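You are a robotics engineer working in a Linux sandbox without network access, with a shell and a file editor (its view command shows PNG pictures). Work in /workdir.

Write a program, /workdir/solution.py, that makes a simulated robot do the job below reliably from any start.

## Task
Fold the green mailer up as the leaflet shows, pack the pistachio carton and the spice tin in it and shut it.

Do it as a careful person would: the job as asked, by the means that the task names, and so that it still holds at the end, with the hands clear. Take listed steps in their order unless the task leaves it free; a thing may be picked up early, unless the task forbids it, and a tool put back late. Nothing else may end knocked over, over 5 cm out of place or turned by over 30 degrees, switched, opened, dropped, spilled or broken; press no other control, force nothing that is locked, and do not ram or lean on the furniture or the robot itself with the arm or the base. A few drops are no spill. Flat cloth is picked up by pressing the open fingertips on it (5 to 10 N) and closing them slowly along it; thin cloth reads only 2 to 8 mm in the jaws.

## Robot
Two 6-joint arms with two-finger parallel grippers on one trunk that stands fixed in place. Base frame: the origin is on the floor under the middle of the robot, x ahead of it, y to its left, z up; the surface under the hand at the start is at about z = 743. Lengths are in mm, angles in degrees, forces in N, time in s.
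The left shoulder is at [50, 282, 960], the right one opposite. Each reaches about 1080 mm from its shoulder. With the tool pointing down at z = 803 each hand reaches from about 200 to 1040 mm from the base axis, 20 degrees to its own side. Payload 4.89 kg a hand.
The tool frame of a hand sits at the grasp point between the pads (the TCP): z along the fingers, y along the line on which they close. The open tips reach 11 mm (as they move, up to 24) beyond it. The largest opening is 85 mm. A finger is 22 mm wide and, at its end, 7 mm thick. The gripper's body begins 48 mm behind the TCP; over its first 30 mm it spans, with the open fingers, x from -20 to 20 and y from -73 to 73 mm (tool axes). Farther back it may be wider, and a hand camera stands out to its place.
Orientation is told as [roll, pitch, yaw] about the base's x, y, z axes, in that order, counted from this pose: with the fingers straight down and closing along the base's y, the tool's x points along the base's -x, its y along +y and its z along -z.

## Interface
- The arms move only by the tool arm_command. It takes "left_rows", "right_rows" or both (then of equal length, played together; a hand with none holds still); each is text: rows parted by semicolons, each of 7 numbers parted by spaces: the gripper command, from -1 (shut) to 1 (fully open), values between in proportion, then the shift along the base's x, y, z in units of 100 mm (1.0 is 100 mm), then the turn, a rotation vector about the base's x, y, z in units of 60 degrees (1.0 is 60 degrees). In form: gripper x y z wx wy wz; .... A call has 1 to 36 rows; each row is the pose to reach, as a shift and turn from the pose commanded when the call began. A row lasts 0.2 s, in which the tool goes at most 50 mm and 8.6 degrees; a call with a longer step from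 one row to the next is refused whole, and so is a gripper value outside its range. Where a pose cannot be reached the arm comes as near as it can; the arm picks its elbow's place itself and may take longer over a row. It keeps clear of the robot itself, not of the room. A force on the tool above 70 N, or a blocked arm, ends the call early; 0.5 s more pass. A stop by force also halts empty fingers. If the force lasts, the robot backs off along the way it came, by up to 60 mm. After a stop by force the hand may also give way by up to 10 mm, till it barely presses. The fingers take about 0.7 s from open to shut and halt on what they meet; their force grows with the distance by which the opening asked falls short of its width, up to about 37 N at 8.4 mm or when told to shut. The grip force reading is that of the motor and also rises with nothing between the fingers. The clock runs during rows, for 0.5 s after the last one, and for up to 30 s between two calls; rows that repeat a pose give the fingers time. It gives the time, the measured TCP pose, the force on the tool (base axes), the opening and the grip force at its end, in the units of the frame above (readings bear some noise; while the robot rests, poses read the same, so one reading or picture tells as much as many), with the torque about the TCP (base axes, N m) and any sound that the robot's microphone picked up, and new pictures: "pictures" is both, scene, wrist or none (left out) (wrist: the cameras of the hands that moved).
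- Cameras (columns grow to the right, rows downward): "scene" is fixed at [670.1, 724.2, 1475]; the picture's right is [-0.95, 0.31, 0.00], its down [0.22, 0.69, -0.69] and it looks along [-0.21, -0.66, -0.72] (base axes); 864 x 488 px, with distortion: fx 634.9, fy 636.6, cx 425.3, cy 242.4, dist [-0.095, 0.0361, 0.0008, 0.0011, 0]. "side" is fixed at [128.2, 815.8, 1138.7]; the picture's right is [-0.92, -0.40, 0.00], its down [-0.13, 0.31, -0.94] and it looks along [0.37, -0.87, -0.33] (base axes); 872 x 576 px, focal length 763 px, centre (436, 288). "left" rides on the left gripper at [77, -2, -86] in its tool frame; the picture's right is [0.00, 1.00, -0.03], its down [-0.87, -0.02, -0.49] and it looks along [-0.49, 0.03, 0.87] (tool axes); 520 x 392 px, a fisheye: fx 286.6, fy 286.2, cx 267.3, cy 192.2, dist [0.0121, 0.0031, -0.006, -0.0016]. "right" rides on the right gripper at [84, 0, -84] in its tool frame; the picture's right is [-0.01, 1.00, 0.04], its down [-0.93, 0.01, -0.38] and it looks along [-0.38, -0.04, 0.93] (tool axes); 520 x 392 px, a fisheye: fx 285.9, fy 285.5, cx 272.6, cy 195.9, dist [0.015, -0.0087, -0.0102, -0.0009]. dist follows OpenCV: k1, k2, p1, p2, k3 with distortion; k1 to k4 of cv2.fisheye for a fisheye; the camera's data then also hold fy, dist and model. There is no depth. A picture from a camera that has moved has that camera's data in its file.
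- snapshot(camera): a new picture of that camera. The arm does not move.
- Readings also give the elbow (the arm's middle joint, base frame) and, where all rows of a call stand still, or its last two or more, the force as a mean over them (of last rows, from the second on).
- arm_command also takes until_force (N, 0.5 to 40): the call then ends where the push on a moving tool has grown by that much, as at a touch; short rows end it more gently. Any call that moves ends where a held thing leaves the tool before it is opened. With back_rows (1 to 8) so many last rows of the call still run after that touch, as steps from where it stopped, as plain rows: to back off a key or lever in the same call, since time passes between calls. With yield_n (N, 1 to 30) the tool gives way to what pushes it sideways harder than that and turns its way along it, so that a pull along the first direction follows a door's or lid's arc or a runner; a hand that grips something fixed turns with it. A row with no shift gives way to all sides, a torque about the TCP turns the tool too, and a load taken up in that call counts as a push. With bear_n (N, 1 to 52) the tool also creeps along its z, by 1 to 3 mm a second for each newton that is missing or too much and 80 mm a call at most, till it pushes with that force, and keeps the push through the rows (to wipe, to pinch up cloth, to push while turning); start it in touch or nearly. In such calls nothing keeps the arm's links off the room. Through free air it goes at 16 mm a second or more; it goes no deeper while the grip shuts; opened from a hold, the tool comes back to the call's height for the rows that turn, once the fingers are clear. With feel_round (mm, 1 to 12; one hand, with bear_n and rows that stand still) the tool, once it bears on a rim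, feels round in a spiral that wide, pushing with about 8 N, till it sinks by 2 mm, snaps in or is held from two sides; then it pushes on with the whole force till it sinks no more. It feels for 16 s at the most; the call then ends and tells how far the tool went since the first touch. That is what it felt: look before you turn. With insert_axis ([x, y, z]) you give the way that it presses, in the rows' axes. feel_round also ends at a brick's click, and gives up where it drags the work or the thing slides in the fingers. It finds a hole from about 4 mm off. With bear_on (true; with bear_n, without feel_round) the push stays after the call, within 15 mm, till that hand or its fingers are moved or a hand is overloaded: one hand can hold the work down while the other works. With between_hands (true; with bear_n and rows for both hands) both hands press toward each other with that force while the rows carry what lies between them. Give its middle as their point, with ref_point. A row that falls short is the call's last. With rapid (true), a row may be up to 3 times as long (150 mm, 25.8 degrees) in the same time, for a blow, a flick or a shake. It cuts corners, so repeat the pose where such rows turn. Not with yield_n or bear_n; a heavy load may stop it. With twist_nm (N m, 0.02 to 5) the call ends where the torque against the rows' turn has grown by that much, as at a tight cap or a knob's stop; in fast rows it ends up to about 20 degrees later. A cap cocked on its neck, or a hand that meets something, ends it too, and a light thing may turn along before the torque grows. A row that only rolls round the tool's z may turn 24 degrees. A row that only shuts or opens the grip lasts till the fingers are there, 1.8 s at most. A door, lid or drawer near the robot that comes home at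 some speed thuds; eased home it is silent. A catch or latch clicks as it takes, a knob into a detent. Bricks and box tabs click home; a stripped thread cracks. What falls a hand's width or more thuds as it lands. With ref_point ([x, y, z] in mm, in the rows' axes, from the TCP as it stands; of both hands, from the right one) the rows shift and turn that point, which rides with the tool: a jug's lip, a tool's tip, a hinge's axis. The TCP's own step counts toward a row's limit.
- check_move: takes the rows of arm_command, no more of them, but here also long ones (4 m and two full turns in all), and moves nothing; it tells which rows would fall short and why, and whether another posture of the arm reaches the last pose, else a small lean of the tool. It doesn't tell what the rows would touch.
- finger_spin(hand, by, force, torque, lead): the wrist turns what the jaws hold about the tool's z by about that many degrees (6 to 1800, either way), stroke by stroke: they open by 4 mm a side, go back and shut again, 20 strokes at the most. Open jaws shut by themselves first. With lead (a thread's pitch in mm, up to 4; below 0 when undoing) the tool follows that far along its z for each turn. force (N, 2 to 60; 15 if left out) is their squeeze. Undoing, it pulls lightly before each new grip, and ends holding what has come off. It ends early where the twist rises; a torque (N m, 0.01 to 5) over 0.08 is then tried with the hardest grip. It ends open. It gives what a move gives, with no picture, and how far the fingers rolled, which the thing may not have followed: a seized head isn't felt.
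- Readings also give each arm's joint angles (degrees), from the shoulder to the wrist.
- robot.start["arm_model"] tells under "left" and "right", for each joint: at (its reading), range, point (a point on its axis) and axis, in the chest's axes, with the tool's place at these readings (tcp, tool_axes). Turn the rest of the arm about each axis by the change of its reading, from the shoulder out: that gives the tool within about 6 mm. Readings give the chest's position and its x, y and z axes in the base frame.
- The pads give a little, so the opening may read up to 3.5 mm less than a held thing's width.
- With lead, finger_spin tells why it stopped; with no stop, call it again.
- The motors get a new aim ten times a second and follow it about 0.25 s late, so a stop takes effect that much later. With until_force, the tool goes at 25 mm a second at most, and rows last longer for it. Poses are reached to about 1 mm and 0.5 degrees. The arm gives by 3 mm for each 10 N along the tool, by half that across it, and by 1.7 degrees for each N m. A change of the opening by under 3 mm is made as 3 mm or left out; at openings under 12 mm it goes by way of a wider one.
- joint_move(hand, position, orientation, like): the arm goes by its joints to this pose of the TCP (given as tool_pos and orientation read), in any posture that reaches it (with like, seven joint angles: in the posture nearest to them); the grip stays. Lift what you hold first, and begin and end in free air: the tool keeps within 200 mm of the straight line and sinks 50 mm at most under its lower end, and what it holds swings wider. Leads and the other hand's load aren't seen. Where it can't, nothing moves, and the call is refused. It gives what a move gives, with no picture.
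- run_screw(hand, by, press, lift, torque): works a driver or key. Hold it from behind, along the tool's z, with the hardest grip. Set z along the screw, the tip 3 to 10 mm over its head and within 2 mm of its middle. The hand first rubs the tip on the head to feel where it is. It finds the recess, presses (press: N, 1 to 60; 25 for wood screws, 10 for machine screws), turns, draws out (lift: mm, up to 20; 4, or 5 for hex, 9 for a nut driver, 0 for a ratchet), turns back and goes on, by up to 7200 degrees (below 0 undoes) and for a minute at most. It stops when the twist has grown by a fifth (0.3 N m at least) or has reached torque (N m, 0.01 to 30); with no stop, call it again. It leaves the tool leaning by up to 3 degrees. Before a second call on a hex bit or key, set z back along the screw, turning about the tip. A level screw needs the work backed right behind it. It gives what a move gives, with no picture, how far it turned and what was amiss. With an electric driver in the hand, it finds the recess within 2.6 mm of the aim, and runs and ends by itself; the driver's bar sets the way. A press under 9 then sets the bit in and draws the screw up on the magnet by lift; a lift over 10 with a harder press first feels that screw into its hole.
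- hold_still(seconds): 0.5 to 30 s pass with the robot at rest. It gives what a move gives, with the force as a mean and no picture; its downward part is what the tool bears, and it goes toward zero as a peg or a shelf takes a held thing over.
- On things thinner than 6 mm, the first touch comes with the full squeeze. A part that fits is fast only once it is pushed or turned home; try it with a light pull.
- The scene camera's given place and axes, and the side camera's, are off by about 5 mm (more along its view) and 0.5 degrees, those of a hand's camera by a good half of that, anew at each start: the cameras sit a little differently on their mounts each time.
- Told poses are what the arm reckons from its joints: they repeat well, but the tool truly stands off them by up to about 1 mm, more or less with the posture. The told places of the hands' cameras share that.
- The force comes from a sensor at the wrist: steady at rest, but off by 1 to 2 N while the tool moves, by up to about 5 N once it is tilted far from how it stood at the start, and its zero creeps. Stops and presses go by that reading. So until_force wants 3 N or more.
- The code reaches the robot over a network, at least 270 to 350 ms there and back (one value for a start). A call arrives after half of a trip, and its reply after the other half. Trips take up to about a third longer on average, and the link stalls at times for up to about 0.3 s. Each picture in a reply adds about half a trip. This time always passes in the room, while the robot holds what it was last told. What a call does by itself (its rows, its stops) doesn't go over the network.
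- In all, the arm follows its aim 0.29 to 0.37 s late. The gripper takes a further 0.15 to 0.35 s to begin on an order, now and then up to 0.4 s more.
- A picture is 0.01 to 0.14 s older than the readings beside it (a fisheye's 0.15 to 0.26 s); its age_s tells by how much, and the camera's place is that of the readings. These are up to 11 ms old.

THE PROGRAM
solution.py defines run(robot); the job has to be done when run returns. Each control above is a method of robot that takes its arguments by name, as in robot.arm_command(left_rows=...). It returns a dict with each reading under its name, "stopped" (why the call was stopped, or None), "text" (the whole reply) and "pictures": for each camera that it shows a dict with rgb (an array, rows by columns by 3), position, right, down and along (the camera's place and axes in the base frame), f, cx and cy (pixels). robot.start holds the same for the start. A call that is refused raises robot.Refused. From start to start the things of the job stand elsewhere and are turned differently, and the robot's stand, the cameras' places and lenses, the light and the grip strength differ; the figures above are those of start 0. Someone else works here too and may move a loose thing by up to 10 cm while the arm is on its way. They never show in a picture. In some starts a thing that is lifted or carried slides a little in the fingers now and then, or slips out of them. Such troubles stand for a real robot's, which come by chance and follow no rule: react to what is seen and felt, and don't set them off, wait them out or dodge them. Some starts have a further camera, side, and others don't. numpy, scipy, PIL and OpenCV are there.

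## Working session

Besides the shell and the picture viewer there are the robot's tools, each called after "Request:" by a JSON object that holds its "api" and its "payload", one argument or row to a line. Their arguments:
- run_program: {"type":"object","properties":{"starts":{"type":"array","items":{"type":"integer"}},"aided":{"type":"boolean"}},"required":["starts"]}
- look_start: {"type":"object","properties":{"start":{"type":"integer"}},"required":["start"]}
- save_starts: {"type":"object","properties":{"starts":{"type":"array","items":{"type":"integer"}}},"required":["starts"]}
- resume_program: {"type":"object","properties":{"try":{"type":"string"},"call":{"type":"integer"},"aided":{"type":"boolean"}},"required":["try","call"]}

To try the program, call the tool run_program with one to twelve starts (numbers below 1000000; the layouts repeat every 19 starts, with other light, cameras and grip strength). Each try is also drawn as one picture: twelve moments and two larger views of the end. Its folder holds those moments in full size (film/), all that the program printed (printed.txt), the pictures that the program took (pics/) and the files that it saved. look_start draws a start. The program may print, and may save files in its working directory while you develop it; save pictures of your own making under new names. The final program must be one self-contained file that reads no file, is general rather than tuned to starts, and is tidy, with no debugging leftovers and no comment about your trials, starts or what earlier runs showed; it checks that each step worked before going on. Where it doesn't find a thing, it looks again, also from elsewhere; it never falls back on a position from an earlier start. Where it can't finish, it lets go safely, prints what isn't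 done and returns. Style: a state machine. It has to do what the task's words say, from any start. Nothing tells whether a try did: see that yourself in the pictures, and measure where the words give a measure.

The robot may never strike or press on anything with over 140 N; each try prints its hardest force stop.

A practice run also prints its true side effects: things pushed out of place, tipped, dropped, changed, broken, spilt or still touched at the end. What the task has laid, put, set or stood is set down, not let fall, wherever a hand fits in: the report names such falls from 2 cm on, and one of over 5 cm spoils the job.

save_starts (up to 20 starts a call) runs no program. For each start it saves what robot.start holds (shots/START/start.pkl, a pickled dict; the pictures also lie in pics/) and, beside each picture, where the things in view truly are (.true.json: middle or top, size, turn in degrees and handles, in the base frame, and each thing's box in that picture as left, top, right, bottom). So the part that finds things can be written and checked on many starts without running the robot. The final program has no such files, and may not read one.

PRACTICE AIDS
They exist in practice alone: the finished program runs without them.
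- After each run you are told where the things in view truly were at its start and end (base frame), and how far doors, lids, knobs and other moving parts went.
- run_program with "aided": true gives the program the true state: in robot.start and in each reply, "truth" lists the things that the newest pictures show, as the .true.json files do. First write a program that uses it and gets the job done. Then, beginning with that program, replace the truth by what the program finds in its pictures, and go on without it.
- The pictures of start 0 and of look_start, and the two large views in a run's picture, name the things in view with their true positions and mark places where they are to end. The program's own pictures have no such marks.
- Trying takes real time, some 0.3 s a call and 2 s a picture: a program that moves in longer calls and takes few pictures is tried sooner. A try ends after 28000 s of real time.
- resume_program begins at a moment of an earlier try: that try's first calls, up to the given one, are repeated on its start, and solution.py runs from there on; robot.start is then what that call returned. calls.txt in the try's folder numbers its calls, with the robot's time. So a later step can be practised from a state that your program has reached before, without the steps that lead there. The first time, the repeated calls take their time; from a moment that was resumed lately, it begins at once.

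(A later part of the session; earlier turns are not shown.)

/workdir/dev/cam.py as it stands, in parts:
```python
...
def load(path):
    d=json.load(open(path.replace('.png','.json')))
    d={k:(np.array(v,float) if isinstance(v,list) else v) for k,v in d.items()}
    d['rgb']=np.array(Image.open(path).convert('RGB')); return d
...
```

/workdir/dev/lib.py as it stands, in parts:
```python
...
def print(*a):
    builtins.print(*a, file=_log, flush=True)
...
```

```bash
cd /workdir; cat src/e_job.py; cat dev/hooks.py dev/main.py; cat mk; cat dev/show.py
```

```text
# ---------------------------------------------------------------------------------------------
# The job
# ---------------------------------------------------------------------------------------------

HALF_LENGTH, HALF_DEPTH, WALL, MID = 93.2, 56.5, 61.0, 1.5
PARK = pose(230, -40, 200)


class Job:
    def __init__(self, robot):
        self.robot = robot
        self.arms = Arms(robot)

    # Holding and prying ------------------------------------------------------------------------

    def park(self, *hands):
        arms = self.arms
        paths = {}
        for hand in hands or NAME:
            here = arms.sent(hand)
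            wrist = -tool_axes(*here[3:6])[:, 2]
            clear = shifted(here, *(wrist * np.clip(120 - here[2], 0, 90)))
            paths[hand] = [clear, PARK]
        arms.move_both(paths)
        arms.settle(*paths)

    def lift(self, hand, height=90):
        here = self.arms.sent(hand)
        if here[2] < height:
            self.arms.move(hand, shifted(here, z=min(20, height - here[2])), shifted(here, z=height - here[2]))

    def hold(self, hand, spot, force):
        """Presses the fingertips on the card with that force; the hand stands just above the spot."""
        arms = self.arms
        free = np.clip(arms.force(hand)[2], -4, 4)
        lean = spot[4:6]
        skew = -0.11 * np.sin(np.radians(2 * lean))
        target = shifted(spot, *(skew * force), -GIVE_DOWN * force)
        arms.move(hand, spot, target, speed=30)
        for _ in range(3):
            missing = force - (arms.force(hand)[2] - free)
            if abs(missing) < 0.2 * force:
                return
            target = shifted(target, z=-np.clip(GIVE_DOWN * missing, -5, 5))
            arms.move(hand, target, speed=30)
        raise Failed("the hand does not bear on the card")

    def pry(self, hand, hinge, outward, length, angle, first_push, push):
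        """Lifts a flat panel by pushing at its free edge while the finger follows it upward."""
        arms = self.arms
        outward = np.asarray(outward, float)
        finger = PAD_THICKNESS if outward[1] else PAD_HALF_WIDTH

        def on_edge(radius, degrees, level):
            c, s = unit(degrees)
            point = np.append(hinge + outward * (radius * c + MID * s + finger),
                              level + radius * s + MID * (1 - c))
            return pose(*point, camera=0)

        arms.move(hand, on_edge(length + 9, 0, 80), on_edge(length + 9, 0, 8))
        free = arms.force(hand)
        arms.move(hand, on_edge(length + 7, 0, -2.5), speed=25)
        level = arms.at(hand)[2] - 0.4
        radius = length - 1.5
        for _ in range(6):
            arms.move(hand, on_edge(radius, 0, level), speed=20)
            missing = first_push - (arms.force(hand) - free)[:2] @ outward
            if missing < 1.5:
                break
            radius -= min(2.2, GIVE_ACROSS * missing)
        else:
            return False
        radius += GIVE_ACROSS * (first_push - missing)

        def lifting(degrees):
            return on_edge(radius - GIVE_ACROSS * np.interp(degrees, [0, 6], [first_push, push]), degrees, level)

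        for a in (4, 8, 12, 16, 20):
            arms.move(hand, lifting(a - 2), lifting(a), speed=25)
        arms.move(hand, *map(lifting, steps(24, angle, 4)), speed=50)
        pressing = (arms.force(hand) - free)[:2] @ outward
        path = [on_edge(radius - GIVE_ACROSS * push * np.interp(a, [0.5 * angle, angle], [0.2, 1]), a, level)
                for a in steps(angle, 0.5 * angle, 6)]
        arms.move(hand, *path, on_edge(radius + 14, 0.4 * angle, level), speed=80)
        return pressing > 0.25 * push

    def hold_side_panel(self, hand, force=20, x=188):
        """Holds the blank by the side panel that lies flat on this hand's side."""
        spot = pose(x, 0, 5.5, camera=0, out=15, grip=56)
        self.lift(hand)
        self.arms.move(hand, shifted(spot, x=20, z=90), shifted(spot, z=8))
        self.hold(hand, spot, force)

    # The walls ---------------------------------------------------------------------------------

    def crease_back_wall(self, hand):
        """Holds the back wall flat and lifts the floor, which bends the crease between them."""
        arms, other = self.arms, -hand
        spot = touching([22, 84, 3], -Z, camera=0, out=30, back=5)
        arms.move(other, shifted(spot, z=100), shifted(spot, z=8))
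        self.hold(other, spot, 32)
        return self.pry(hand, np.array([-28, HALF_DEPTH]), -Y[:2], 173.5, 54, 9, 11)

    def crease_front_wall(self, hand):
        arms, other = self.arms, -hand
        spot = touching([22, 15, 3], -Z, camera=0, out=30, back=5)
        arms.move_both({other: [shifted(arms.sent(other), z=35)], hand: [shifted(arms.sent(hand), y=-25)]}, speed=60)
        arms.move(other, shifted(arms.sent(other), z=15), shifted(spot, y=8, z=40), shifted(spot, y=5, z=25))
        arms.move(other, shifted(spot, y=1, z=8), speed=40)
        self.hold(other, spot, 36)
        return self.pry(hand, np.array([-28, -HALF_DEPTH]), -Y[:2], 60.5, 64, 12, 14)

    def fold_front_wall(self, hand, angle, first=22):
        arms = self.arms

        def before(a):
            lean = np.interp(a, [90, 140], [15, 0])
            c, s = unit(a)
            steep = unit(max(a, 90 - lean))
            out, up = 60.5 * unit(a) + MID * np.array([s, -c]) - 17 * steep
            return touching(np.array([-28, -HALF_DEPTH - out, MID + up]), [0, *steep[::-1]], camera=0, back=-lean)

        start = before(first)
        arms.move(hand, shifted(start, y=-15, z=25), shifted(start, y=-10))
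        arms.move(hand, start, speed=40)
        arms.move(hand, *[before(a) for a in steps(first, angle, 8)], speed=60)
        arms.move(hand, *[before(a) for a in steps(angle, 55, 12)], speed=80)
        arms.move(hand, shifted(arms.sent(hand), y=-10, z=20), shifted(arms.sent(hand), y=-10, z=80))

    def fold_back_wall(self, hand, angle, first=7):
        arms = self.arms

        def behind(a):
            c, s = unit(a)
            radius = np.interp(a, [20, 140], [200, 212])
            x, out = 54, np.interp(a, [110, 145], [58, 35])
            point = np.array([x, HALF_DEPTH + radius * c + MID * s, MID + radius * s - MID * c])
            return touching(point, [0, -s, c], camera=-180, out=out)

        start = behind(first)
        arms.move(hand, shifted(start, x=130, y=-60, z=150), shifted(start, x=70, z=100), shifted(start, x=50))
        arms.move(hand, start, speed=80)
        arms.move(hand, *[behind(a) for a in steps(first, angle, 6)], speed=110)
        arms.move(hand, *[behind(a) for a in steps(angle, 65, 8)], speed=140)
        arms.move(hand, shifted(arms.sent(hand), x=130, z=30), pose(230, 0, 230, -140, 30))

    def crease_rim(self, hand):
        """Breaks both creases of a side wall's rim while the outer wall is held flat."""
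        arms, other = self.arms, -hand
        spot = touching([-116, 0, 3], -Z, camera=0, out=32)
        self.lift(other)
        arms.move(other, shifted(spot, x=60, y=-15, z=100), shifted(spot, z=8))
        self.hold(other, spot, 38)
        lifted = self.pry(hand, np.array([157.0, 0]), X[:2], 64, 66, 6, 10)

        def corner(x, z, out):
            c, s = unit(out)
            return pose(x + PAD_HALF_WIDTH * c, 0, z - PAD_HALF_WIDTH * s, camera=0, out=out)

        path = [corner(*([160, MID] + 62 * unit(a) - 14 * unit(78)), 12) for a in steps(18, 82, 8)]
        arms.move(hand, shifted(path[0], x=12, z=15), shifted(path[0], x=8), *path, speed=70)
        arms.move(hand, corner(167, 40, 24), corner(164, 10, 24), speed=60)
        for x, z in ((161, 11.3), (158, 13.2), (155, 15.2), (152, 17), (149, 18.5)):
            arms.move(hand, corner(x, z, 24), speed=25)
        arms.move(hand, corner(165, 22, 24), corner(215, 25, 15), corner(230, 60, 10), speed=80)
        return lifted

    def fold_ears(self, hand, angle):
        arms = self.arms

        def outside(a, end, height):
            """end is 1 for the back ear and -1 for the front ear."""
            c, s = unit(a)
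            radius = np.interp(a, [30, 90], [41, 36])
            out = np.interp(a, [60, 130], [45, 0]) if end > 0 else np.interp(a, [45, 120], [20, 0])
            back = np.interp(a, [25, 70], [0, -24]) if end > 0 else 0
            y, z = [HALF_DEPTH, MID] + height * unit(80) + (radius * s - MID * c) * unit(170)
            return touching(np.array([90 + radius * c + MID * s, end * y, z]), [-s, -end * c, 0], out=out, back=back)

        for end in (1, -1):
            start = shifted(outside(0, end, 30), y=end * 26, z=-6)
            arms.move(hand, shifted(start, x=60, z=90), shifted(start, x=30, z=10), start)
            for a0, a1 in ((0, 45), (50, 90), (95, 130), (135, angle)):
                arms.move(hand, *[outside(a, end, 30 - a / 16) for a in steps(a0, a1, 12)], speed=60)
            arms.move(hand, *[outside(a, end, 14 + a / 20) for a in steps(angle, 65, 15)], speed=80)
            arms.move(hand, shifted(arms.sent(hand), x=20, z=3), shifted(arms.sent(hand), x=45, z=30))

    def raise_side(self, hand):
        arms, other = self.arms, -hand
        spot = touching([25, -4, 3], -Z, camera=0, out=18, back=-5)
        arms.move(other, shifted(spot, x=30, y=-25, z=130), shifted(spot, z=8))
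        self.hold(other, spot, 30)

        def beside(outer, inner):
            a = outer + inner
            lean = np.interp(a, [110, 150], [20, 15])
            c, s = unit(a)
            steep = unit(max(a, 90 - lean))
            x, z = [HALF_LENGTH, MID] + 64 * unit(outer) + 63.5 * unit(a) + MID * np.array([s, -c]) - 18 * steep
            return touching(np.array([x, -4, z]), [-steep[1], 0, steep[0]], out=lean)

        start = beside(0, 22)
        arms.move(hand, shifted(start, x=15, z=80), shifted(start, x=10))
        arms.move(hand, start, speed=40)
        arms.move(hand, *[beside(0, a) for a in steps(28, 75, 8)], speed=60)
        for a0, a1 in ((5, 20), (25, 45), (50, 70), (75, 88)):
            arms.move(hand, *[beside(a, 75) for a in steps(a0, a1, 8)], speed=70)

        for inner, gap in ((78, 12), (85, 10)):
            arms.move(hand, astride(inner, gap), speed=30)

    def square_walls(self, hand):
        """Draws both walls upright by the top edges of the two ears on this hand's side."""
        arms = self.arms
        self.lift(hand, 85)
        arms.move(hand, pose(96, 0, 85, camera=0, grip=85), pose(96, 0, 68, camera=0, grip=85))
        for grip, y, z, back in ((85, 0, 61.5, 0), (78, 0, 60.2, 0), (70, 0, 58.8, 0), (62, 0, 57.2, 0), (54, 0, 55.6, -1), (46, 1, 54.4, -2), (38, 2, 52.5, -4), (28, 3, 50, -6)):
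            arms.move(hand, pose(96, y, z, camera=0, back=back, grip=grip), speed=20)

    def roll_side(self, hand):
        arms = self.arms
        for inner, gap in ((95, 6), (110, 3), (125, 2), (140, 1), (155, 1), (170, 1), (180, 0)):
            arms.move(hand, astride(inner, gap), speed=30)
        arms.move(hand, shifted(arms.sent(hand), grip=0))
        arms.move(hand, shifted(arms.sent(hand), z=-4), speed=20)
        arms.move(hand, shifted(arms.sent(hand), grip=60))


def astride(inner, gap):
    """The inner finger bears on the inner wall, the outer one stands gap off the outer wall."""
    c, s = unit(90 + inner)
    out = np.interp(inner, [100, 150], [15, 0])
    edge = np.array([86.4, 62.6]) + 41 * unit(90 + inner) + MID * np.array([s, -c])
    across = unit(-out)
    grip = (np.array([HALF_LENGTH + MID + gap, 55]) - edge) @ across
    x, z = edge + across * grip / 2
    return pose(x, -6, z, out=out, grip=grip)


# ---- dev hooks
import sys, pickle, builtins, re, traceback
np.set_printoptions(suppress=True, linewidth=200)
_log = open('log.txt', 'w'); _rec = []
def log(*a): builtins.print(*a, file=_log, flush=True)
SHORT = {'front wall':'F','back wall':'B','lid':'Lid','tuck flap':'T','left lid wing':'WL','right lid wing':'WR','left front ear':'eFL','right front ear':'eFR','left back ear':'eBL','right back ear':'eBR','left outer wall':'oL','left wall top':'tL','left inner wall':'iL','right outer wall':'oR','right wall top':'tR','right inner wall':'iR'}
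class Spy:
    def __init__(s, robot):
        s.r = robot; s.start = robot.start; s.Refused = robot.Refused; s.job = None; s.T = {}; s.n = 0; s.take(robot.start)
    def take(s, rep):
        s.now = {o['name'].replace('green mailer ', ''): o for o in rep.get('truth') or []}; s.T.update(s.now)
    def __getattr__(s, name):
        def call(**kw):
            rep = getattr(s.r, name)(**kw); s.take(rep); s.n += 1
            f = sys._getframe(1); tags = []
            while f:
                if f.f_code.co_name not in ('move', 'move_both', 'run', 'main', '<lambda>') and f.f_globals is globals(): tags.append(f.f_code.co_name)
                f = f.f_back
            a = s.job.arms
            _rec.append(dict(n=s.n, call=name, tag='<'.join(tags[:2]), hands=[h for h in NAME if NAME[h] + '_rows' in kw], frame=(a.frame.origin.copy(), a.frame.yaw), cam=kw.get('camera'), truth=s.now,
                rep={k: v for k, v in rep.items() if k not in ('pictures', 'truth')}))
            return rep
        return call
def true_frame(spy, z=None):
    T = spy.now; m = T['green mailer']
    src = [(0, 0)]; dst = [m['centre'][:2]]
    for n, p in (('front wall', (0, -56.5)), ('back wall', (0, 56.5)), ('left outer wall', (-93.2, 0)), ('right outer wall', (93.2, 0))):
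        if n in T: src.append(p); dst.append(T[n]['pivot'][:2])
    src = np.array(src, float); dst = np.array(dst); yaw = m['yaw']
    if len(src) > 2:
        a = (src - src.mean(0)) @ [1, 1j]; b = (dst - dst.mean(0)) @ [1, 1j]
        yaw = (yaw + 2 * np.degrees(np.angle((b * a.conj()).sum()))) / 3
    o = (dst - src @ turn(Z, yaw)[:2, :2].T).mean(0)
    return Frame([*o, m['foot_top_z'][0] - .3 if z is None else z], yaw)
def run(robot):
    spy = Spy(robot); job = spy.job = Job(spy)
    try: main(job, spy)
    except Exception: log(traceback.format_exc()[-900:])
    pickle.dump(_rec, open('rec.pkl', 'wb'))
def main(job, spy):
    def see():
        spy.snapshot(camera='side'); job.arms.frame = true_frame(spy, 749.5)
    see(); job.park()
    log(job.crease_rim(LEFT)); job.park(); see()
    log(job.crease_rim(RIGHT)); job.park(); see()
    job.hold_side_panel(LEFT, 24, 130)
    job.fold_ears(RIGHT, 146); job.park(); see()
    job.hold_side_panel(RIGHT, 24, 130)
    job.fold_ears(LEFT, 146); job.park(); see()
#!/bin/bash
cd /workdir; cat src/[a-y]_*.py dev/hooks.py dev/main.py > solution.py; python3 -m py_compile solution.py
"""show.py [run] [from:to] [draw n,n,..]"""
import sys,pickle,glob,os,re
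sys.path.insert(0,'/workdir/dev'); import geo, numpy as np
from scipy.spatial.transform import Rotation
from PIL import Image
SHORT = {'front wall':'F','back wall':'B','lid':'Lid','tuck flap':'T','left lid wing':'WL','right lid wing':'WR','left front ear':'eFL','right front ear':'eFR','left back ear':'eBL','right back ear':'eBR','left outer wall':'oL','left wall top':'tL','left inner wall':'iL','right outer wall':'oR','right wall top':'tR','right inner wall':'iR'}
def rundir(k):
    ds=sorted(glob.glob('/workdir/runs/*'),key=lambda d:int(os.path.basename(d).split('_')[0]))
    return ds[k] if k<0 else [d for d in ds if int(os.path.basename(d).split('_')[0])==k][0]
if __name__=='__main__':
    a=sys.argv[1:]+['']*3; d=rundir(int(a[0] or -1)); lo,hi=[int(v) for v in (a[1] or '0:9999').split(':')]; dr=[int(v) for v in a[2].split(',') if v]
    rec=pickle.load(open(d+'/rec.pkl','rb')); A={}; shown={}; ims=[]; last=None; lasttag=''; f=lambda v,p=0:','.join('%.*f'%(p,x) for x in np.round(v,p)+0.)
    for r in rec:
        T=r['truth']; rep=r['rep']; o,yaw=r['frame']; R=geo.rot(geo.Z,yaw)
        for n,k in SHORT.items():
            if n in T: A[k]=T[n]['now']
        if 'green mailer' in T and T['green mailer']['tilt']<4:
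            Ry=geo.rot(geo.Z,T['green mailer']['yaw'])
            for k,full,src,sg in (('F','front wall','front ear',-1),('B','back wall','back ear',1),('Lid','lid','lid wing',1)):
                v=[Ry.T@np.array(T[sd+src]['axis'])*q*sg for sd,q in (('left ',1),('right ',-1)) if sd+src in T]
                if v and full not in T: v=np.mean(v,0); A[k]=(np.degrees(np.arctan2(v[2],v[1]*sg))+90)%360-90-(A.get('B',0) if k=='Lid' else 0)
        if not lo<=r['n']<=hi and r['n'] not in dr: continue
        if 'left_tool_pos' not in rep: continue
        m=T.get('green mailer'); s=''; om,Rm=o,R
        if m:
            e=np.r_[(R.T@(np.array(m['centre'])-o))[:2],m['yaw']-yaw,m['tilt']]
            if np.abs(e).max()>1.5: om=np.r_[m['centre'][:2],o[2]]; Rm=geo.rot(geo.Z,m['yaw'])
            if last is None or np.abs(e-last).max()>.9: s+=' M(%s)'%f(e); last=e
        H={}; t=''
        for h,n in ((-1,'left'),(1,'right')):
            Q=Rotation.from_euler('xyz',rep[n+'_orientation'],degrees=True).as_matrix()@np.diag([-1.,1,-1]); g=min(85,rep[n+'_grip_width']); p=np.array(rep[n+'_tool_pos'])
            H[h]=(Rm.T@(p-om),Rm.T@Q,g)
            if h in r['hands']: t+=' %s(%s g%.0f F%s %s)'%(n[0].upper(),f(R.T@(p+Q[:,2]*geo.ext(g)-o)),g,f(R.T@rep[n+'_wrist_force']),' '.join(geo.near(A,*H[h],lim=1.5)) if A else '')
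        b=geo.between(H[1],H[-1])
        if b[0]<20: t+=' HANDS%s'%(b,)
        ch=' '.join('%s=%.0f'%(k,v) for k,v in A.items() if abs(v-shown.get(k,0))>=1.5); shown.update({k:v for k,v in A.items() if abs(v-shown.get(k,0))>=1.5})
        extra=[l for l in rep['text'].split('\n') if not re.match(r'(t:|stops so far|left_|right_|chest|left joints|right joints)',l)]
        if lo<=r['n']<=hi and (ch or s or extra or os.environ.get('ALL') or 'HANDS' in t) and not (r['tag'].startswith('pry') and not os.environ.get('ALL')): print(r['n'],(r['tag'] if r['tag']!=lasttag else '')+t,ch+s,*[l[:75] for l in extra]); lasttag=r['tag']
        if r['n'] in dr:
            ims.append(np.vstack([geo.draw(A,[H[-1],H[1]],az,el,text=str(r['n']),size=380,scale=.9) for az,el in ((-90,12),(0,12))]))
    print(open(d+'/log.txt').read()[-2500:])
    if ims: Image.fromarray(np.hstack(ims)).save('/workdir/v/a.png')
```

```bash
cd /workdir; cat dev/geo.py dev/ear.py dev/cam.py; ls runs; ls shots/1 shots/1/pics
```

```text
"""Geometric models for offline clearance checks."""
import numpy as np, cv2
from scipy.spatial.transform import Rotation as Rot
X,Y,Z=np.eye(3)
def rot(a,d):
    a=np.asarray(a,float); return Rot.from_rotvec(a/np.linalg.norm(a)*np.radians(d)).as_matrix()
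def ext(g): return 11+np.sqrt(57.5**2-(37-(85.4-g)/2)**2)-44
def link(name,a,b,hx,ht,pad=0):
    a=np.array(a,float); b=np.array(b,float); z=(b-a)/np.linalg.norm(b-a); x=X if abs(z[0])<.1 else Y; y=np.cross(z,x)
    return (name,(a+b)/2,np.c_[x,y,z],np.array([hx,ht,np.linalg.norm(b-a)/2+pad]),'box')
def gripper(g,cam=(82,0,-85)):
    e=ext(g); P=[]; I=np.eye(3); b=-138.4
    for s in (1,-1):
        n='+' if s>0 else '-'
        P.append(('pad'+n,np.array([0,s*(g/2+3.3),e-18.75]),I,np.array([11,3.3,18.75]),'box'))
        P.append(('plate'+n,np.array([0,s*(g/2+9.5),e-26]),I,np.array([7.5,3.2,19.5]),'box'))
        j1=np.array([0,s*(g/2+7.5),e-44.5]); j2=np.array([0,s*(g/2+25.5),e-51])
        P.append(link('foll'+n,j1,j2,13.5,6,4))
        P.append(link('knuck'+n,j1,[0,s*13.2,b+60.9],19.5,6,5))
        o=np.array([30.6,b+54.9]); t=np.array([abs(j2[1]),j2[2]]); r1,r2=32.1,50; d=np.linalg.norm(t-o); a=(r1*r1-r2*r2+d*d)/2/d; h=np.sqrt(r1*r1-a*a); u=(t-o)/d
        k=o+a*u+h*np.array([u[1],-u[0]]); j3=np.array([0,s*k[0],k[1]])
        P.append(link('coupl'+n,j2,j3,13.5,6,4))
        P.append(link('driv'+n,[0,s*o[0],o[1]],j3,6,6))
    P.append(('palm',np.array([0,0,b+56]),I,np.array([17,24,21]),'box'))
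    P.append(('base',np.array([0,0,b+40]),I,np.array([27,40,16]),'box'))
    P.append(('neck',np.array([0,0,b-10]),I,np.array([38,38,38]),'cyl'))
    P.append(('wrist',np.array([0,0,-242]),I,np.array([42,42,58]),'cyl'))
    c=np.array(cam,float); Rc=rot(Y,-25)
    P.append(('cam',c-Rc[:,2]*12,Rc,np.array([14,19,13]),'box'))
    P.append(link('brack',c-Rc[:,2]*20,[30,0,-128],10,4))
    P.append(('conn',np.array([-46,0,-100]),I,np.array([10,13,22]),'box'))
    return P
def mir(p): return [(-x,y) for x,y in p]
def miry(p): return [(x,-y) for x,y in p]
def rect(a,b,c,d): return [(a,c),(b,c),(b,d),(a,d)]
EAR=[(90,59.5),(140,59.5),(142,62),(142,100),(118,113),(90,115)]
WING=[(82,121),(92,123),(104,129),(118,142),(128,156),(135,168),(135,202),(82,221)]
INNER=[(161.1,-54),(221,-51),(221,51),(161.1,54)]
FLAP=[(77.5,227),(77.5,263),(75,273),(68,281),(58,283)]
PANELS={'floor':(None,None,None,rect(-93.2,93.2,-56.5,56.5)),
 'F':('floor',(0,-56.5),-X,rect(-90,90,-117,-56.5)),'B':('floor',(0,56.5),X,rect(-90,90,56.5,117.6)),
 'Lid':('B',(0,117.6),X,rect(-82,82,117.6,227)),'T':('Lid',(0,227),X,FLAP+mir(FLAP)[::-1])}
for n,s,f in (('R',1,lambda p:p),('L',-1,mir)):
    PANELS.update({'eF'+n:('F',(90*s,0),-s*Y,f(miry(EAR))),'eB'+n:('B',(90*s,0),-s*Y,f(EAR)),'W'+n:('Lid',(82*s,0),-s*Y,f(WING)),
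     'o'+n:('floor',(93.2*s,0),-s*Y,f(rect(93.2,154.3,-58,58))),'t'+n:('o'+n,(154.3*s,0),-s*Y,f(rect(154.3,161.1,-54,54))),'i'+n:('t'+n,(161.1*s,0),-s*Y,f(INNER))})
def frames(A):
    T={}
    for n,(par,pv,ax,poly) in PANELS.items():
        if par is None: T[n]=(np.eye(3),np.zeros(3)); continue
        R=rot(ax,A.get(n) or 0); c=np.array([*pv,1.5]); Rp,tp=T[par]
        T[n]=(Rp@R,Rp@(c-R@c)+tp)
    return T
def polys(A):
    T=frames(A); return {n:np.array([(*p,1.5) for p in PANELS[n][3]])@T[n][0].T+T[n][1] for n in T}
SAMP={}
for n,(_,_,_,poly) in PANELS.items():
    p=np.array(poly,np.float32); lo,hi=p.min(0),p.max(0)
    q=[(x,y) for x in np.arange(lo[0],hi[0],3) for y in np.arange(lo[1],hi[1],3) if cv2.pointPolygonTest(p,(float(x),float(y)),False)>0]
    for a,b in zip(p,np.roll(p,-1,0)): q+=list(np.linspace(a,b,int(np.linalg.norm(b-a)/2)+2))
    SAMP[n]=np.c_[np.array(q),np.full(len(q),1.5)]
def sdf(part,P):
    _,c,R,h,kind=part; q=(P-c)@R
    d=np.abs(q)-h if kind=='box' else np.stack([np.hypot(q[:,0],q[:,1])-h[0],np.abs(q[:,2])-h[2]],1)
    return np.linalg.norm(np.maximum(d,0),axis=1)+np.minimum(d.max(1),0)
def place(parts,p,R): return [(n,p+R@c,R@Q,h,k) for n,c,Q,h,k in parts]
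def faces(part):
    _,c,R,h,kind=part
    ring=np.array([(1,1),(-1,1),(-1,-1),(1,-1)],float) if kind=='box' else np.array([(np.cos(a),np.sin(a)) for a in np.arange(12)*np.pi/6])
    top=np.c_[ring,np.ones(len(ring))]*h@R.T+c; bot=np.c_[ring,-np.ones(len(ring))]*h@R.T+c
    return [top,bot]+[np.array([top[i-1],top[i],bot[i],bot[i-1]]) for i in range(len(ring))]
def surf(part):
    return np.vstack([np.linspace(f[i-1],f[i],5) for f in faces(part) for i in range(len(f))])
def near(A,p,R,g,lim=3):
    T=frames(A); out=[]; parts=place(gripper(g),p,R)
    for n in T:
        P=SAMP[n]@T[n][0].T+T[n][1]
        d=[(sdf(q,P).min()-1.5,q[0]) for q in parts]
        out+=['%s/%s:%.0f'%(k,n,v) for v,k in sorted(d)[:2] if v<lim]
    d=min((min(f[:,2].min() for f in faces(q)),q[0]) for q in parts)
    if d[0]<lim: out.append('%s/table:%.0f'%(d[1],d[0]))
    return out
def between(a,b):
    A=place(gripper(a[2]),a[0],a[1]); B=place(gripper(b[2]),b[0],b[1]); S=[(q[0],surf(q)) for q in A]
    P=np.vstack([s for _,s in S]); N=sum([[n]*len(s) for n,s in S],[])
    r=[]
    for q in B:
        d=sdf(q,P); i=d.argmin(); r.append((round(d[i]),N[i],q[0]))
    return min(r)
def draw(A,hands,az,el,size=420,scale=1.0,centre=(0,0,90),text=''):
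    V=rot(Z,az)@rot(Y,-el); eye,rt,up=V[:,0],V[:,1],V[:,2]
    im=np.full((size,size,3),245,np.uint8); zb=np.full((size,size),-1e9); F=[]
    for n,p in polys(A).items(): F.append((p,(90,190,110) if n[0] not in 'eWT' else (170,200,90)))
    for (p,R,g),col in zip(hands,((120,130,230),(230,130,120))):
        for q in place(gripper(g),p,R): F+=[(f,col) for f in faces(q)]
    gx,gy=np.meshgrid(np.arange(size),np.arange(size))
    for f,col in F:
        q=np.c_[(f-centre)@rt*scale+size/2,size/2-(f-centre)@up*scale,(f-centre)@eye*scale]
        n=np.cross(q[1]-q[0],q[len(q)//2]-q[0]); n/=np.linalg.norm(n)+1e-9
        m=np.zeros((size,size),np.uint8); pts=np.round(q[:,:2]).astype(np.int32); cv2.fillPoly(m,[pts],1); cv2.polylines(m,[pts],True,2,1)
        i=np.nonzero(m); d=np.clip(q[0,2]-(n[0]*(i[1]-q[0,0])+n[1]*(i[0]-q[0,1]))/(n[2] if abs(n[2])>1e-4 else 1e-4),q[:,2].min(),q[:,2].max())
        k=d>zb[i]-.3; j=(i[0][k],i[1][k]); zb[j]=d[k]
        im[j]=np.where((m[j]==2)[:,None],np.array(col)*.3,np.array(col)*(.6+.4*abs(n[2])))
    cv2.putText(im,text,(3,12),0,.4,(0,0,0)); return im
import sys; sys.path.insert(0,'dev'); import geo
exec(open('src/a_head.py').read()+open('src/c_arms.py').read())
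MID=1.5;HALF_DEPTH=56.5
def tool(p): R=tool_axes(*p[3:6]); return p[:3]-R[:,2]*tip_reach(p[6]),R,p[6]
def outside(a, end, height, outk, backk, camk):
    c, s = unit(a)
    radius = np.interp(a, [30, 90], [42, 36])
    out = np.interp(a, *outk); back=np.interp(a,*backk)
    y, z = [HALF_DEPTH, MID] + height * unit(80) + (radius * s - MID * c) * unit(170)
    return touching(np.array([90 + radius * c + MID * s, end * y, z]), [-s, -end * c, 0], camera=np.interp(a,*camk), out=out, back=back)
for name,k in (('new',(([60,130],[45,0]),([25,70],[0,-24]),([0,1],[-90,-90]))),('b',(([40,110],[45,0]),([10,55],[0,-28]),([0,1],[-90,-90]))),('c',(([40,120],[42,0]),([10,55],[0,-28]),([20,90],[-90,-40])))):
  print(name)
  for a in range(0,150,12):
    p=outside(a,1,30-a/16,*k); o=set()
    for B in (70,90):
      for eF in (0,75):
        o|={f'{B}:'+c for c in geo.near(dict(B=B,Lid=5,F=76,eBR=a,eFR=eF),*tool(p),lim=8) if not c.startswith(('pad','plate')) }
    print(a,p[:3].round(),*sorted(o))
import numpy as np, cv2, json
from PIL import Image
def load(path):
    d=json.load(open(path.replace('.png','.json')))
    d={k:(np.array(v,float) if isinstance(v,list) else v) for k,v in d.items()}
    d['rgb']=np.array(Image.open(path).convert('RGB')); return d
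def project(pic,P):
    P=np.asarray(P,float); q=(P-pic['position'])@np.c_[pic['right'],pic['down'],pic['along']]
    z=q[...,2]; k=pic.get('dist'); m=pic.get('model')
    if m=='fisheye':
        r=np.hypot(q[...,0],q[...,1])+1e-9; t=np.arctan2(r,z); ok=t<1.1
        s=t*(1+k[0]*t**2+k[1]*t**4+k[2]*t**6+k[3]*t**8)/r; x=q[...,0]*s; y=q[...,1]*s
    else:
        zz=np.maximum(z,1e-3); x=q[...,0]/zz; y=q[...,1]/zz; r2=x*x+y*y; ok=(z>1)&(r2<1.5)
        if k is not None:
            s=1+k[0]*r2+k[1]*r2**2+k[4]*r2**3
            x,y=x*s+2*k[2]*x*y+k[3]*(r2+2*x*x),y*s+k[2]*(r2+2*y*y)+2*k[3]*x*y
    uv=np.stack([pic['f']*x+pic['cx'],pic.get('fy',pic['f'])*y+pic['cy']],-1)
    uv[~ok]=-1e4
    return uv
def ortho(pic,o,yaw,xr,yr,res):
    c,s=np.cos(np.radians(yaw)),np.sin(np.radians(yaw))
    gx,gy=np.meshgrid(np.arange(xr[0],xr[1],res),np.arange(yr[1],yr[0],-res))
    P=np.stack([o[0]+c*gx-s*gy,o[1]+s*gx+c*gy,np.full_like(gx,o[2],dtype=float)],-1)
    uv=project(pic,P).astype(np.float32)
    return cv2.remap(pic['rgb'],uv[...,0],uv[...,1],cv2.INTER_CUBIC)
002_start1
003_start1
004_start1
005_start1
006_start1
007_start1
008_start1
009_start1
010_start1
011_start1
012_start1
013_start1
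014_start1
015_start1
016_start1
017_start1
018_start1
019_start1
020_start1
021_start1
022_start1
023_start1
shots/1:
pics
start.pkl

shots/1/pics:
000_left.json
000_left.png
000_left.true.json
000_right.json
000_right.png
000_right.true.json
000_scene.json
000_scene.png
000_scene.true.json
000_side.json
000_side.png
000_side.true.json
```

```bash
cd /workdir; python3 -c "
import json
T=json.load(open('shots/1/pics/000_side.true.json'))
T=T if isinstance(T,list) else T.get('things',T)
for o in T: print(json.dumps(o)[:420])
"; ls runs/021_start1; tail -40 runs/021_start1/printed.txt | cut -c1-300
```

```text
{"name": "green mailer", "centre": [484.0, 28.0, 751.0], "size": [186.0, 113.0, 3.0], "yaw": -85.0, "tilt": 0, "foot_top_z": [750.0, 753.0], "box": [413, 310, 479, 343]}
{"name": "pistachio carton", "centre": [472.0, 373.0, 759.0], "size": [88.0, 54.0, 18.0], "yaw": 35.0, "tilt": 0, "foot_top_z": [750.0, 768.0], "box": [357, 366, 394, 384]}
{"name": "green mailer inside", "top": [488.0, 28.0, 753.0], "size": [142.0, 86.0], "yaw": -85.0}
{"name": "spice tin", "centre": [543.0, -266.0, 758.0], "size": [52.0, 52.0, 17.0], "yaw": -43.0, "tilt": 0, "foot_top_z": [750.0, 767.0], "box": [472, 280, 488, 291]}
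{"name": "green mailer right inner wall", "centre": [499.0, -163.0, 751.0], "handles": [[501.0, -185.0, 751.0]], "moves": "turns", "axis": [-1.0, -0.08, 0.0], "pivot": [497.0, -133.0, 751.0], "now": 0.0, "shut_open": [90.0, 0.0], "box": [456, 295, 495, 309]}
{"name": "green mailer right wall top", "centre": [496.0, -130.0, 751.0], "moves": "turns", "axis": [-1.0, -0.08, 0.0], "pivot": [496.0, -126.0, 751.0], "now": 0.0, "shut_open": [90.0, 0.0], "box": [454, 302, 488, 310]}
{"name": "green mailer right outer wall", "centre": [494.0, -96.0, 751.0], "moves": "turns", "axis": [-1.0, -0.08, 0.0], "pivot": [491.0, -65.0, 751.0], "now": -0.0, "shut_open": [90.0, 0.0], "box": [444, 303, 488, 318]}
{"name": "green mailer right back ear", "centre": [578.0, -80.0, 751.0], "handles": [[576.0, -100.0, 751.0]], "moves": "turns", "axis": [-1.0, -0.08, 0.0], "pivot": [578.0, -55.0, 751.0], "now": 0.0, "shut_open": [90.0, 0.0], "box": [426, 301, 450, 310]}
{"name": "green mailer left lid wing", "centre": [648.0, 145.0, 751.0], "handles": [[658.0, 168.0, 751.0]], "moves": "turns", "axis": [1.0, 0.08, 0.0], "pivot": [648.0, 123.0, 751.0], "now": 0.0, "shut_open": [90.0, 0.0], "box": [359, 321, 394, 333]}
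{"name": "mailer leaflet", "centre": [883.0, 101.0, 882.0], "size": [420.0, 193.0, 265.0], "yaw": -78.0, "tilt": 0, "foot_top_z": [750.0, 1015.0], "box": [252, 199, 378, 339]}
{"name": "green mailer right front ear", "centre": [408.0, -94.0, 751.0], "handles": [[413.0, -113.0, 751.0]], "moves": "turns", "axis": [-1.0, -0.08, 0.0], "pivot": [404.0, -69.0, 751.0], "now": -0.0, "shut_open": [90.0, 0.0], "box": [480, 312, 499, 321]}
{"name": "green mailer left back ear", "centre": [560.0, 149.0, 751.0], "handles": [[555.0, 168.0, 751.0]], "moves": "turns", "axis": [1.0, 0.08, 0.0], "pivot": [564.0, 124.0, 751.0], "now": 0.0, "shut_open": [90.0, 0.0], "box": [389, 330, 412, 342]}
{"name": "green mailer right lid wing", "centre": [665.0, -63.0, 751.0], "handles": [[678.0, -83.0, 751.0]], "moves": "turns", "axis": [-1.0, -0.08, 0.0], "pivot": [661.0, -41.0, 751.0], "now": 0.0, "shut_open": [90.0, 0.0], "box": [395, 296, 424, 307]}
{"name": "green mailer left inner wall", "centre": [469.0, 218.0, 751.0], "handles": [[467.0, 240.0, 751.0]], "moves": "turns", "axis": [1.0, 0.08, 0.0], "pivot": [471.0, 188.0, 751.0], "now": 0.0, "shut_open": [90.0, 0.0], "box": [390, 344, 436, 363]}
{"name": "green mailer back wall", "centre": [571.0, 35.0, 751.0], "moves": "turns", "axis": [0.08, -1.0, 0.0], "pivot": [540.0, 32.0, 751.0], "now": -0.0, "shut_open": [90.0, 0.0], "box": [393, 307, 443, 334]}
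{"name": "green mailer left wall top", "centre": [471.0, 185.0, 751.0], "moves": "turns", "axis": [1.0, 0.08, 0.0], "pivot": [472.0, 181.0, 751.0], "now": 0.0, "shut_open": [90.0, 0.0], "box": [401, 343, 437, 353]}
calls.txt
film
film.png
log.txt
pics
printed.txt
rec.pkl
solution.py
```

View /workdir/start0/pics/000_scene.png

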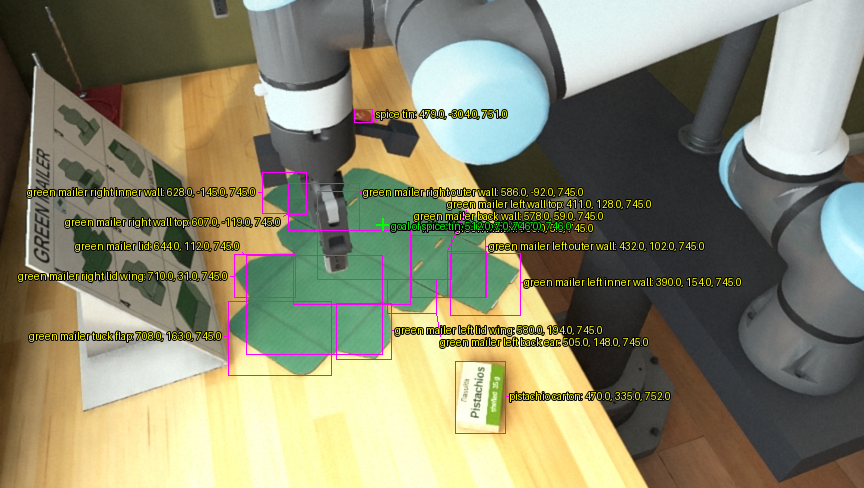

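```bash
cd /workdir; python3 dev/show.py 21 116:200 | cut -c1-220; python3 dev/show.py 22 | cut -c1-220
```

```text
2 lift R(24,-4,73 g0 F0,1,-1 ) F=72 B=67 eFL=89 eFR=79 eBL=89 eBR=78 oL=90 tL=13 iL=75 Lid=7 M(0,0,0,0)
7 square_walls R(96,1,63 g78 F1,0,7 pad+/eFR:-2 pad-/eBR:-2) F=76 B=70
8  R(96,1,61 g70 F1,0,7 pad+/eFR:-2 pad-/eBR:-2) F=81 B=74
9  R(96,1,60 g62 F-1,0,7 pad+/eFR:-2 pad-/eBR:-3) F=86 B=79
10  R(96,1,58 g52 F-1,0,7 coupl-/Lid:-0 pad+/eFR:-2 pad-/eBR:-2 coupl-/WR:-1) F=90 B=84 Lid=4
11  R(96,2,57 g45 F0,0,6 coupl-/Lid:-1 pad+/eFR:-2 plate+/eFR:1 pad-/eBR:-2 coupl-/WR:-2) F=87
13  R(97,4,52 g28 F-1,0,7 coupl-/Lid:-1 pad+/eFR:-2 plate+/eFR:-0 pad-/eBR:-2 coupl-/WR:-2) B=87 M(0,-1,0,0)
14 roll_side L(-72,-6,53 g55 F0,0,2 pad-/iL:-1) iL=91 M(0,0,0,0)
15  L(-71,-6,44 g48 F-1,1,2 pad+/oL:-0 pad-/iL:-0) iL=103
16  L(-74,-6,37 g41 F-2,1,4 pad+/oL:-0 pad-/iL:-0) iL=117 M(0,-1,0,0)
17  L(-77,-6,30 g36 F-1,1,1 pad+/oL:-0 pad+/tL:1 pad-/iL:-1) tL=11 iL=129
18  L(-80,-6,26 g26 F2,0,3 pad+/oL:-1 pad+/tL:-0 pad-/iL:1) eFR=80 tL=13 iL=139 M(1,-1,0,0)
19  L(-86,-6,22 g20 F2,1,2 pad+/oL:1 pad-/iL:-2) tL=31 iL=132 M(-1,-1,0,0)
20  L(-90,-6,21 g12 F-1,1,2 pad+/oL:-1 knuck+/oL:1 knuck+/tL:1 pad-/iL:1) eFR=79 tL=49 iL=125 M(-2,0,0,0)
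21  L(-91,-6,21 g9 F-4,0,2 pad+/oL:-1 knuck+/oL:1 knuck+/tL:1 pad-/iL:1) tL=57 iL=122
22  L(-91,-6,21 g9 F-6,0,10 pad+/oL:-1 knuck+/oL:1 knuck+/tL:1 pad-/iL:1) tL=58
23  L(-90,-6,17 g60 F0,0,1 pad-/iL:0) oL=88 tL=41 iL=109
24 lift L(-90,-5,89 g60 F0,1,0 ) eFL=85 eBL=84 eBR=76 oL=51 tL=30 iL=76 M(-3,0,0,0)
25  R(96,3,90 g28 F0,0,0 ) F=76 B=70 eFL=76 eFR=77 eBL=74
```

```bash
cd /workdir; python3 dev/show.py 21 | cut -c1-200; head -3 runs/021_start1/calls.txt | cut -c1-200; wc -l runs/021_start1/calls.txt; tail -15 runs/021_start1/solution.py; python3 dev/show.py 23 | cut -c1-200 | head -40
```

```text
2 hold_side_panel R(188,0,13 g64 F0,0,1 ) eFL=75 eFR=79 eBL=74 eBR=79 F=60 B=51 Lid=7 M(0,0,0,0)
7 fold_front_wall L(28,-70,44 g0 F-1,-1,-1 plate+/F:-0) F=88
8  L(27,-100,31 g0 F-1,1,0 ) F=76
13 fold_back_wall L(-54,52,209 g0 F1,0,0 plate+/T:-1) B=89
14  L(-54,159,179 g0 F1,-1,1 ) B=71
16 park L(-230,0,230 g0 F1,0,0 ) R(208,0,74 g63 F-1,0,0 )  stopped in row 3 (right hand): the held thing left the tool; the commanded 
22 hold<raise_side R(25,-4,6 g0 F6,-6,22 pad+/floor:-1 pad-/floor:-1)  M(-1,0,0,0)
37 raise_side L(-206,-5,29 g0 F-1,0,0 plate-/iL:-0) oL=3 tL=7 iL=41
38  L(-183,-4,62 g0 F-1,0,-1 plate-/iL:-0) oL=18 tL=10 iL=47
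39  L(-145,-4,93 g0 F-1,1,-1 plate-/iL:-0 pad-/iL:1) oL=40 iL=49
40  L(-98,-4,104 g0 F-1,1,0 pad-/iL:-0 plate-/iL:1) eFL=80 eBL=78 oL=65 F=73 B=68
41  L(-62,-4,99 g0 F-1,0,0 pad-/iL:0) eFL=88 eBL=87 oL=85 B=67
42  L(-55,-4,91 g0 F0,1,2 pad-/iL:-0 pad+/iL:1) tL=12 iL=57
43  L(-80,-6,74 g62 F1,0,2 pad-/iL:0) oL=88 iL=65
44  L(-76,-6,65 g62 F0,1,1 pad-/iL:0) eFL=89 eBL=89 oL=89 iL=74 M(-1,1,0,0)
45  L(-73,-7,55 g56 F0,1,2 pad-/iL:-0) iL=87
46  L(-71,-6,46 g49 F0,1,1 pad+/oL:0 pad-/iL:-1) iL=100
47  L(-74,-6,39 g43 F-1,0,2 pad+/oL:0 pad-/iL:-1) iL=113
48  L(-76,-6,36 g40 F2,-2,11 pad+/oL:1 pad-/iL:-1) tL=17
49  L(-77,-6,36 g38 F14,-4,20 pad+/oL:1 pad+/tL:1 pad-/iL:-1) HANDS(17, 'conn', 'coupl-') tL=21
50  L(-79,-5,35 g37 F19,-5,27 pad+/oL:-1 pad+/tL:-0 pad-/iL:-1) HANDS(19, 'conn', 'coupl-') tL=22 M(-3,1,0,0)
51  L(-81,-5,35 g36 F23,-3,28 pad+/oL:0 pad+/tL:1 pad-/iL:-1)  M(-4,1,0,0)
52  L(-81,-5,35 g36 F23,-3,27 pad+/oL:-1 pad+/tL:-0 pad-/iL:-0) tL=24 M(-5,1,0,0)
53  L(-81,-5,35 g36 F21,-2,29 pad+/oL:-0 pad+/tL:0 pad-/iL:0) iL=112
54 park<raise_side L(-230,-40,200 g29 F0,1,0 ) R(230,-41,199 g0 F0,0,0 ) tL=20 iL=113 M(-172,-34,0,23)

1 0.2 s snapshot
2 3.1 s arm_command
3 7.7 s arm_command
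153 runs/021_start1/calls.txt
    o = (dst - src @ turn(Z, yaw)[:2, :2].T).mean(0)
    return Frame([*o, m['foot_top_z'][0] - .3 if z is None else z], yaw)
def run(robot):
    spy = Spy(robot); job = spy.job = Job(spy)
    try: main(job, spy)
    except Exception: log(traceback.format_exc()[-900:])
    pickle.dump(_rec, open('rec.pkl', 'wb'))
def main(job, spy):
    def see():
        spy.snapshot(camera='side'); job.arms.frame = true_frame(spy, 749.5)
    see()
    job.hold_side_panel(RIGHT, 28)
    job.fold_front_wall(LEFT, 88, 40)
    job.fold_back_wall(LEFT, 95, 35); job.park(); see()
    job.raise_side(LEFT); see()
2 park L(-229,-39,200 g0 F0,1,0 ) R(230,-41,190 g0 F-1,0,0 ) F=75 B=70 Lid=4 M(1,0,0,0)
6 hold<crease_rim R(-117,1,8 g0 F10,-4,28 pad+/oL:-0 pad-/oL:-0)  M(0,1,0,0)
7  R(-118,1,8 g0 F8,-4,35 pad+/oL:-0 pad-/oL:-0)  M(-1,1,0,0)
18 crease_rim L(-176,-1,47 g0 F-2,1,0 pad-/iL:-0 pad+/iL:-0) tL=17 iL=69
19  L(-176,-1,6 g0 F-6,1,2 knuck-/iL:-5 knuck+/iL:-5) tL=12 iL=60
20  L(-173,-1,8 g0 F-9,-1,1 pad-/iL:-1 pad+/iL:-1) tL=17 iL=68
21  L(-170,-1,9 g0 F-9,-1,-1 pad-/iL:-1 pad+/iL:-1) tL=30 iL=75
22  L(-167,-1,11 g0 F-6,-1,-1 pad-/iL:0 pad+/iL:0) tL=42
23  L(-163,-1,13 g0 F-6,0,1 pad-/iL:-0 pad+/iL:-0) tL=51
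24  L(-160,0,15 g0 F-5,1,1 pad-/iL:-0 pad+/iL:-0) tL=58
25  L(-241,0,59 g0 F0,0,1 ) tL=26 iL=41
26 park L(-230,-40,200 g0 F0,1,0 ) R(230,-40,200 g0 F0,0,1 )  M(3,1,1,0)
29 crease_rim L(99,-5,43 g0 F1,0,1 )  M(0,0,0,0)
31 hold<crease_rim L(117,0,9 g0 F-10,-4,29 pad-/oR:0 pad+/oR:0)  M(1,0,0,0)
43 crease_rim R(177,-1,47 g0 F2,0,0 pad-/iR:0 pad+/iR:0) tR=17 iR=71
44  R(176,0,6 g0 F7,0,3 pad-/iR:-0 pad+/iR:-0) tR=12 iR=68
45  R(174,0,7 g0 F9,0,1 pad-/iR:-1 pad+/iR:-1) tR=16 iR=73
46  R(170,0,8 g0 F9,1,0 pad-/iR:-1 pad+/iR:-1) tR=25 iR=85
47  R(167,0,11 g0 F7,1,0 pad-/iR:-0 pad+/iR:-0) tR=30 iR=92
48  R(164,0,13 g0 F5,0,1 pad-/iR:-0 pad+/iR:-0) iR=99
49  R(160,-1,15 g0 F4,0,1 pad-/iR:-0 pad+/iR:-0) iR=104
50  R(240,-1,59 g0 F-1,-1,0 ) tR=13 iR=54
51 park L(-230,-40,200 g0 F0,1,0 ) R(230,-40,200 g0 F0,0,0 )  M(-2,1,-1,0)
54 hold_side_panel L(-130,0,14 g57 F0,0,1 )  M(0,0,0,0)
58 fold_ears R(129,43,35 g0 F3,5,2 pad+/eBR:-1 plate+/eBR:-1 foll-/iR:-4 knuck-/iR:-2) B=81 eBR=16 iR=64 M(0,-13,-4,0)
59  R(105,26,34 g0 F15,3,4 plate+/B:-2 pad+/B:0 plate+/eBR:-2 knuck+/eBR:0 knuck+/WR:-7 foll+/WR:-5 foll-/iR:-1 coupl-/iR:-1) B=84 Lid=1 WR=-10 eBR=42 oR=2 tR=22 iR=82 oL=2 M(-2,-29,-11,2)
60  R(83,25,31 g0 F19,0,5 plate+/B:-1 foll+/Lid:-1 coupl+/Lid:1 plate+/eBR:-1 foll+/eBR:1 knuck+/WR:-5 conn/WR:-3) Lid=-1 WR=-23 eBR=87 oR=0 tR=13 iR=54 eBL=-14 M(-31,-28,-11,1)
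61  R(75,29,28 g0 F28,-3,6 plate+/B:0 foll+/Lid:-1 coupl+/Lid:0 foll+/eBR:-0 plate+/eBR:0 knuck+/WR:-4 conn/WR:-3) WL=-2 eBR=94 eBL=-19 oL=-0 M(-39,-26,-10,0)
62  R(117,30,26 g0 F0,1,-1 ) B=69 Lid=2 WR=-16 eBR=49 eBL=-6 M(-37,-30,-12,0)
64  R(131,-99,26 g0 F1,0,0 plate+/iR:-1) tR=15 iR=63
65  R(128,-43,33 g0 F1,-1,1 plate+/iR:-2 pad+/iR:-1) oR=2 tR=19 iR=80
66  R(103,-25,33 g0 F2,0,1 pad+/iR:-1 plate+/iR:1) B=68 eBR=66 tR=29 iR=107 M(-40,-27,-11,0)
67  R(79,-22,29 g0 F1,0,2 plate+/eBR:0 pad+/iR:-1) eBR=77 tR=26 iR=130
68  R(69,-29,27 g0 F2,1,1 plate+/eBR:0 pad+/iR:1 pad-/iR:1) B=70 eBR=89 iR=136
69  R(119,-32,25 g0 F0,0,0 pad+/iR:-1 plate+/iR:-0) B=66 eBR=50 oR=0 tR=17 iR=101
70  R(164,-31,55 g0 F0,0,0 ) tR=14 iR=73
71 park L(-148,0,69 g56 F0,0,0 ) R(178,-32,108 g0 F0,0,0 )  stopped in row 3 (left hand): the held thing left the tool; the commanded p
75 hold_side_panel R(130,0,13 g56 F0,0,1 knuck-/eBR:-2 pad-/eBR:-1 knuck+/iR:-1 knuck-/iR:-1)  M(0,0,0,0)
78 fold_ears L(-130,44,34 g0 F-3,5,5 pad-/eBL:-0 plate-/eBL:1 foll+/iL:-1 coupl+/iL:-1) B=80 iL=48 iR=71 eBL=16 M(-1,-13,5,0)
79  L(-105,25,34 g0 F-14,3,4 plate-/B:-2 pad-/B:-0 plate-/eBL:-2 pad-/eBL:-0 knuck-/WL:-7 foll-/WL:-4 coupl+/iL:-2) B=83 WL=-10 tL=40 iL=55 iR=68 eBL=43 oL=2 M(2,-29,11,2)
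```

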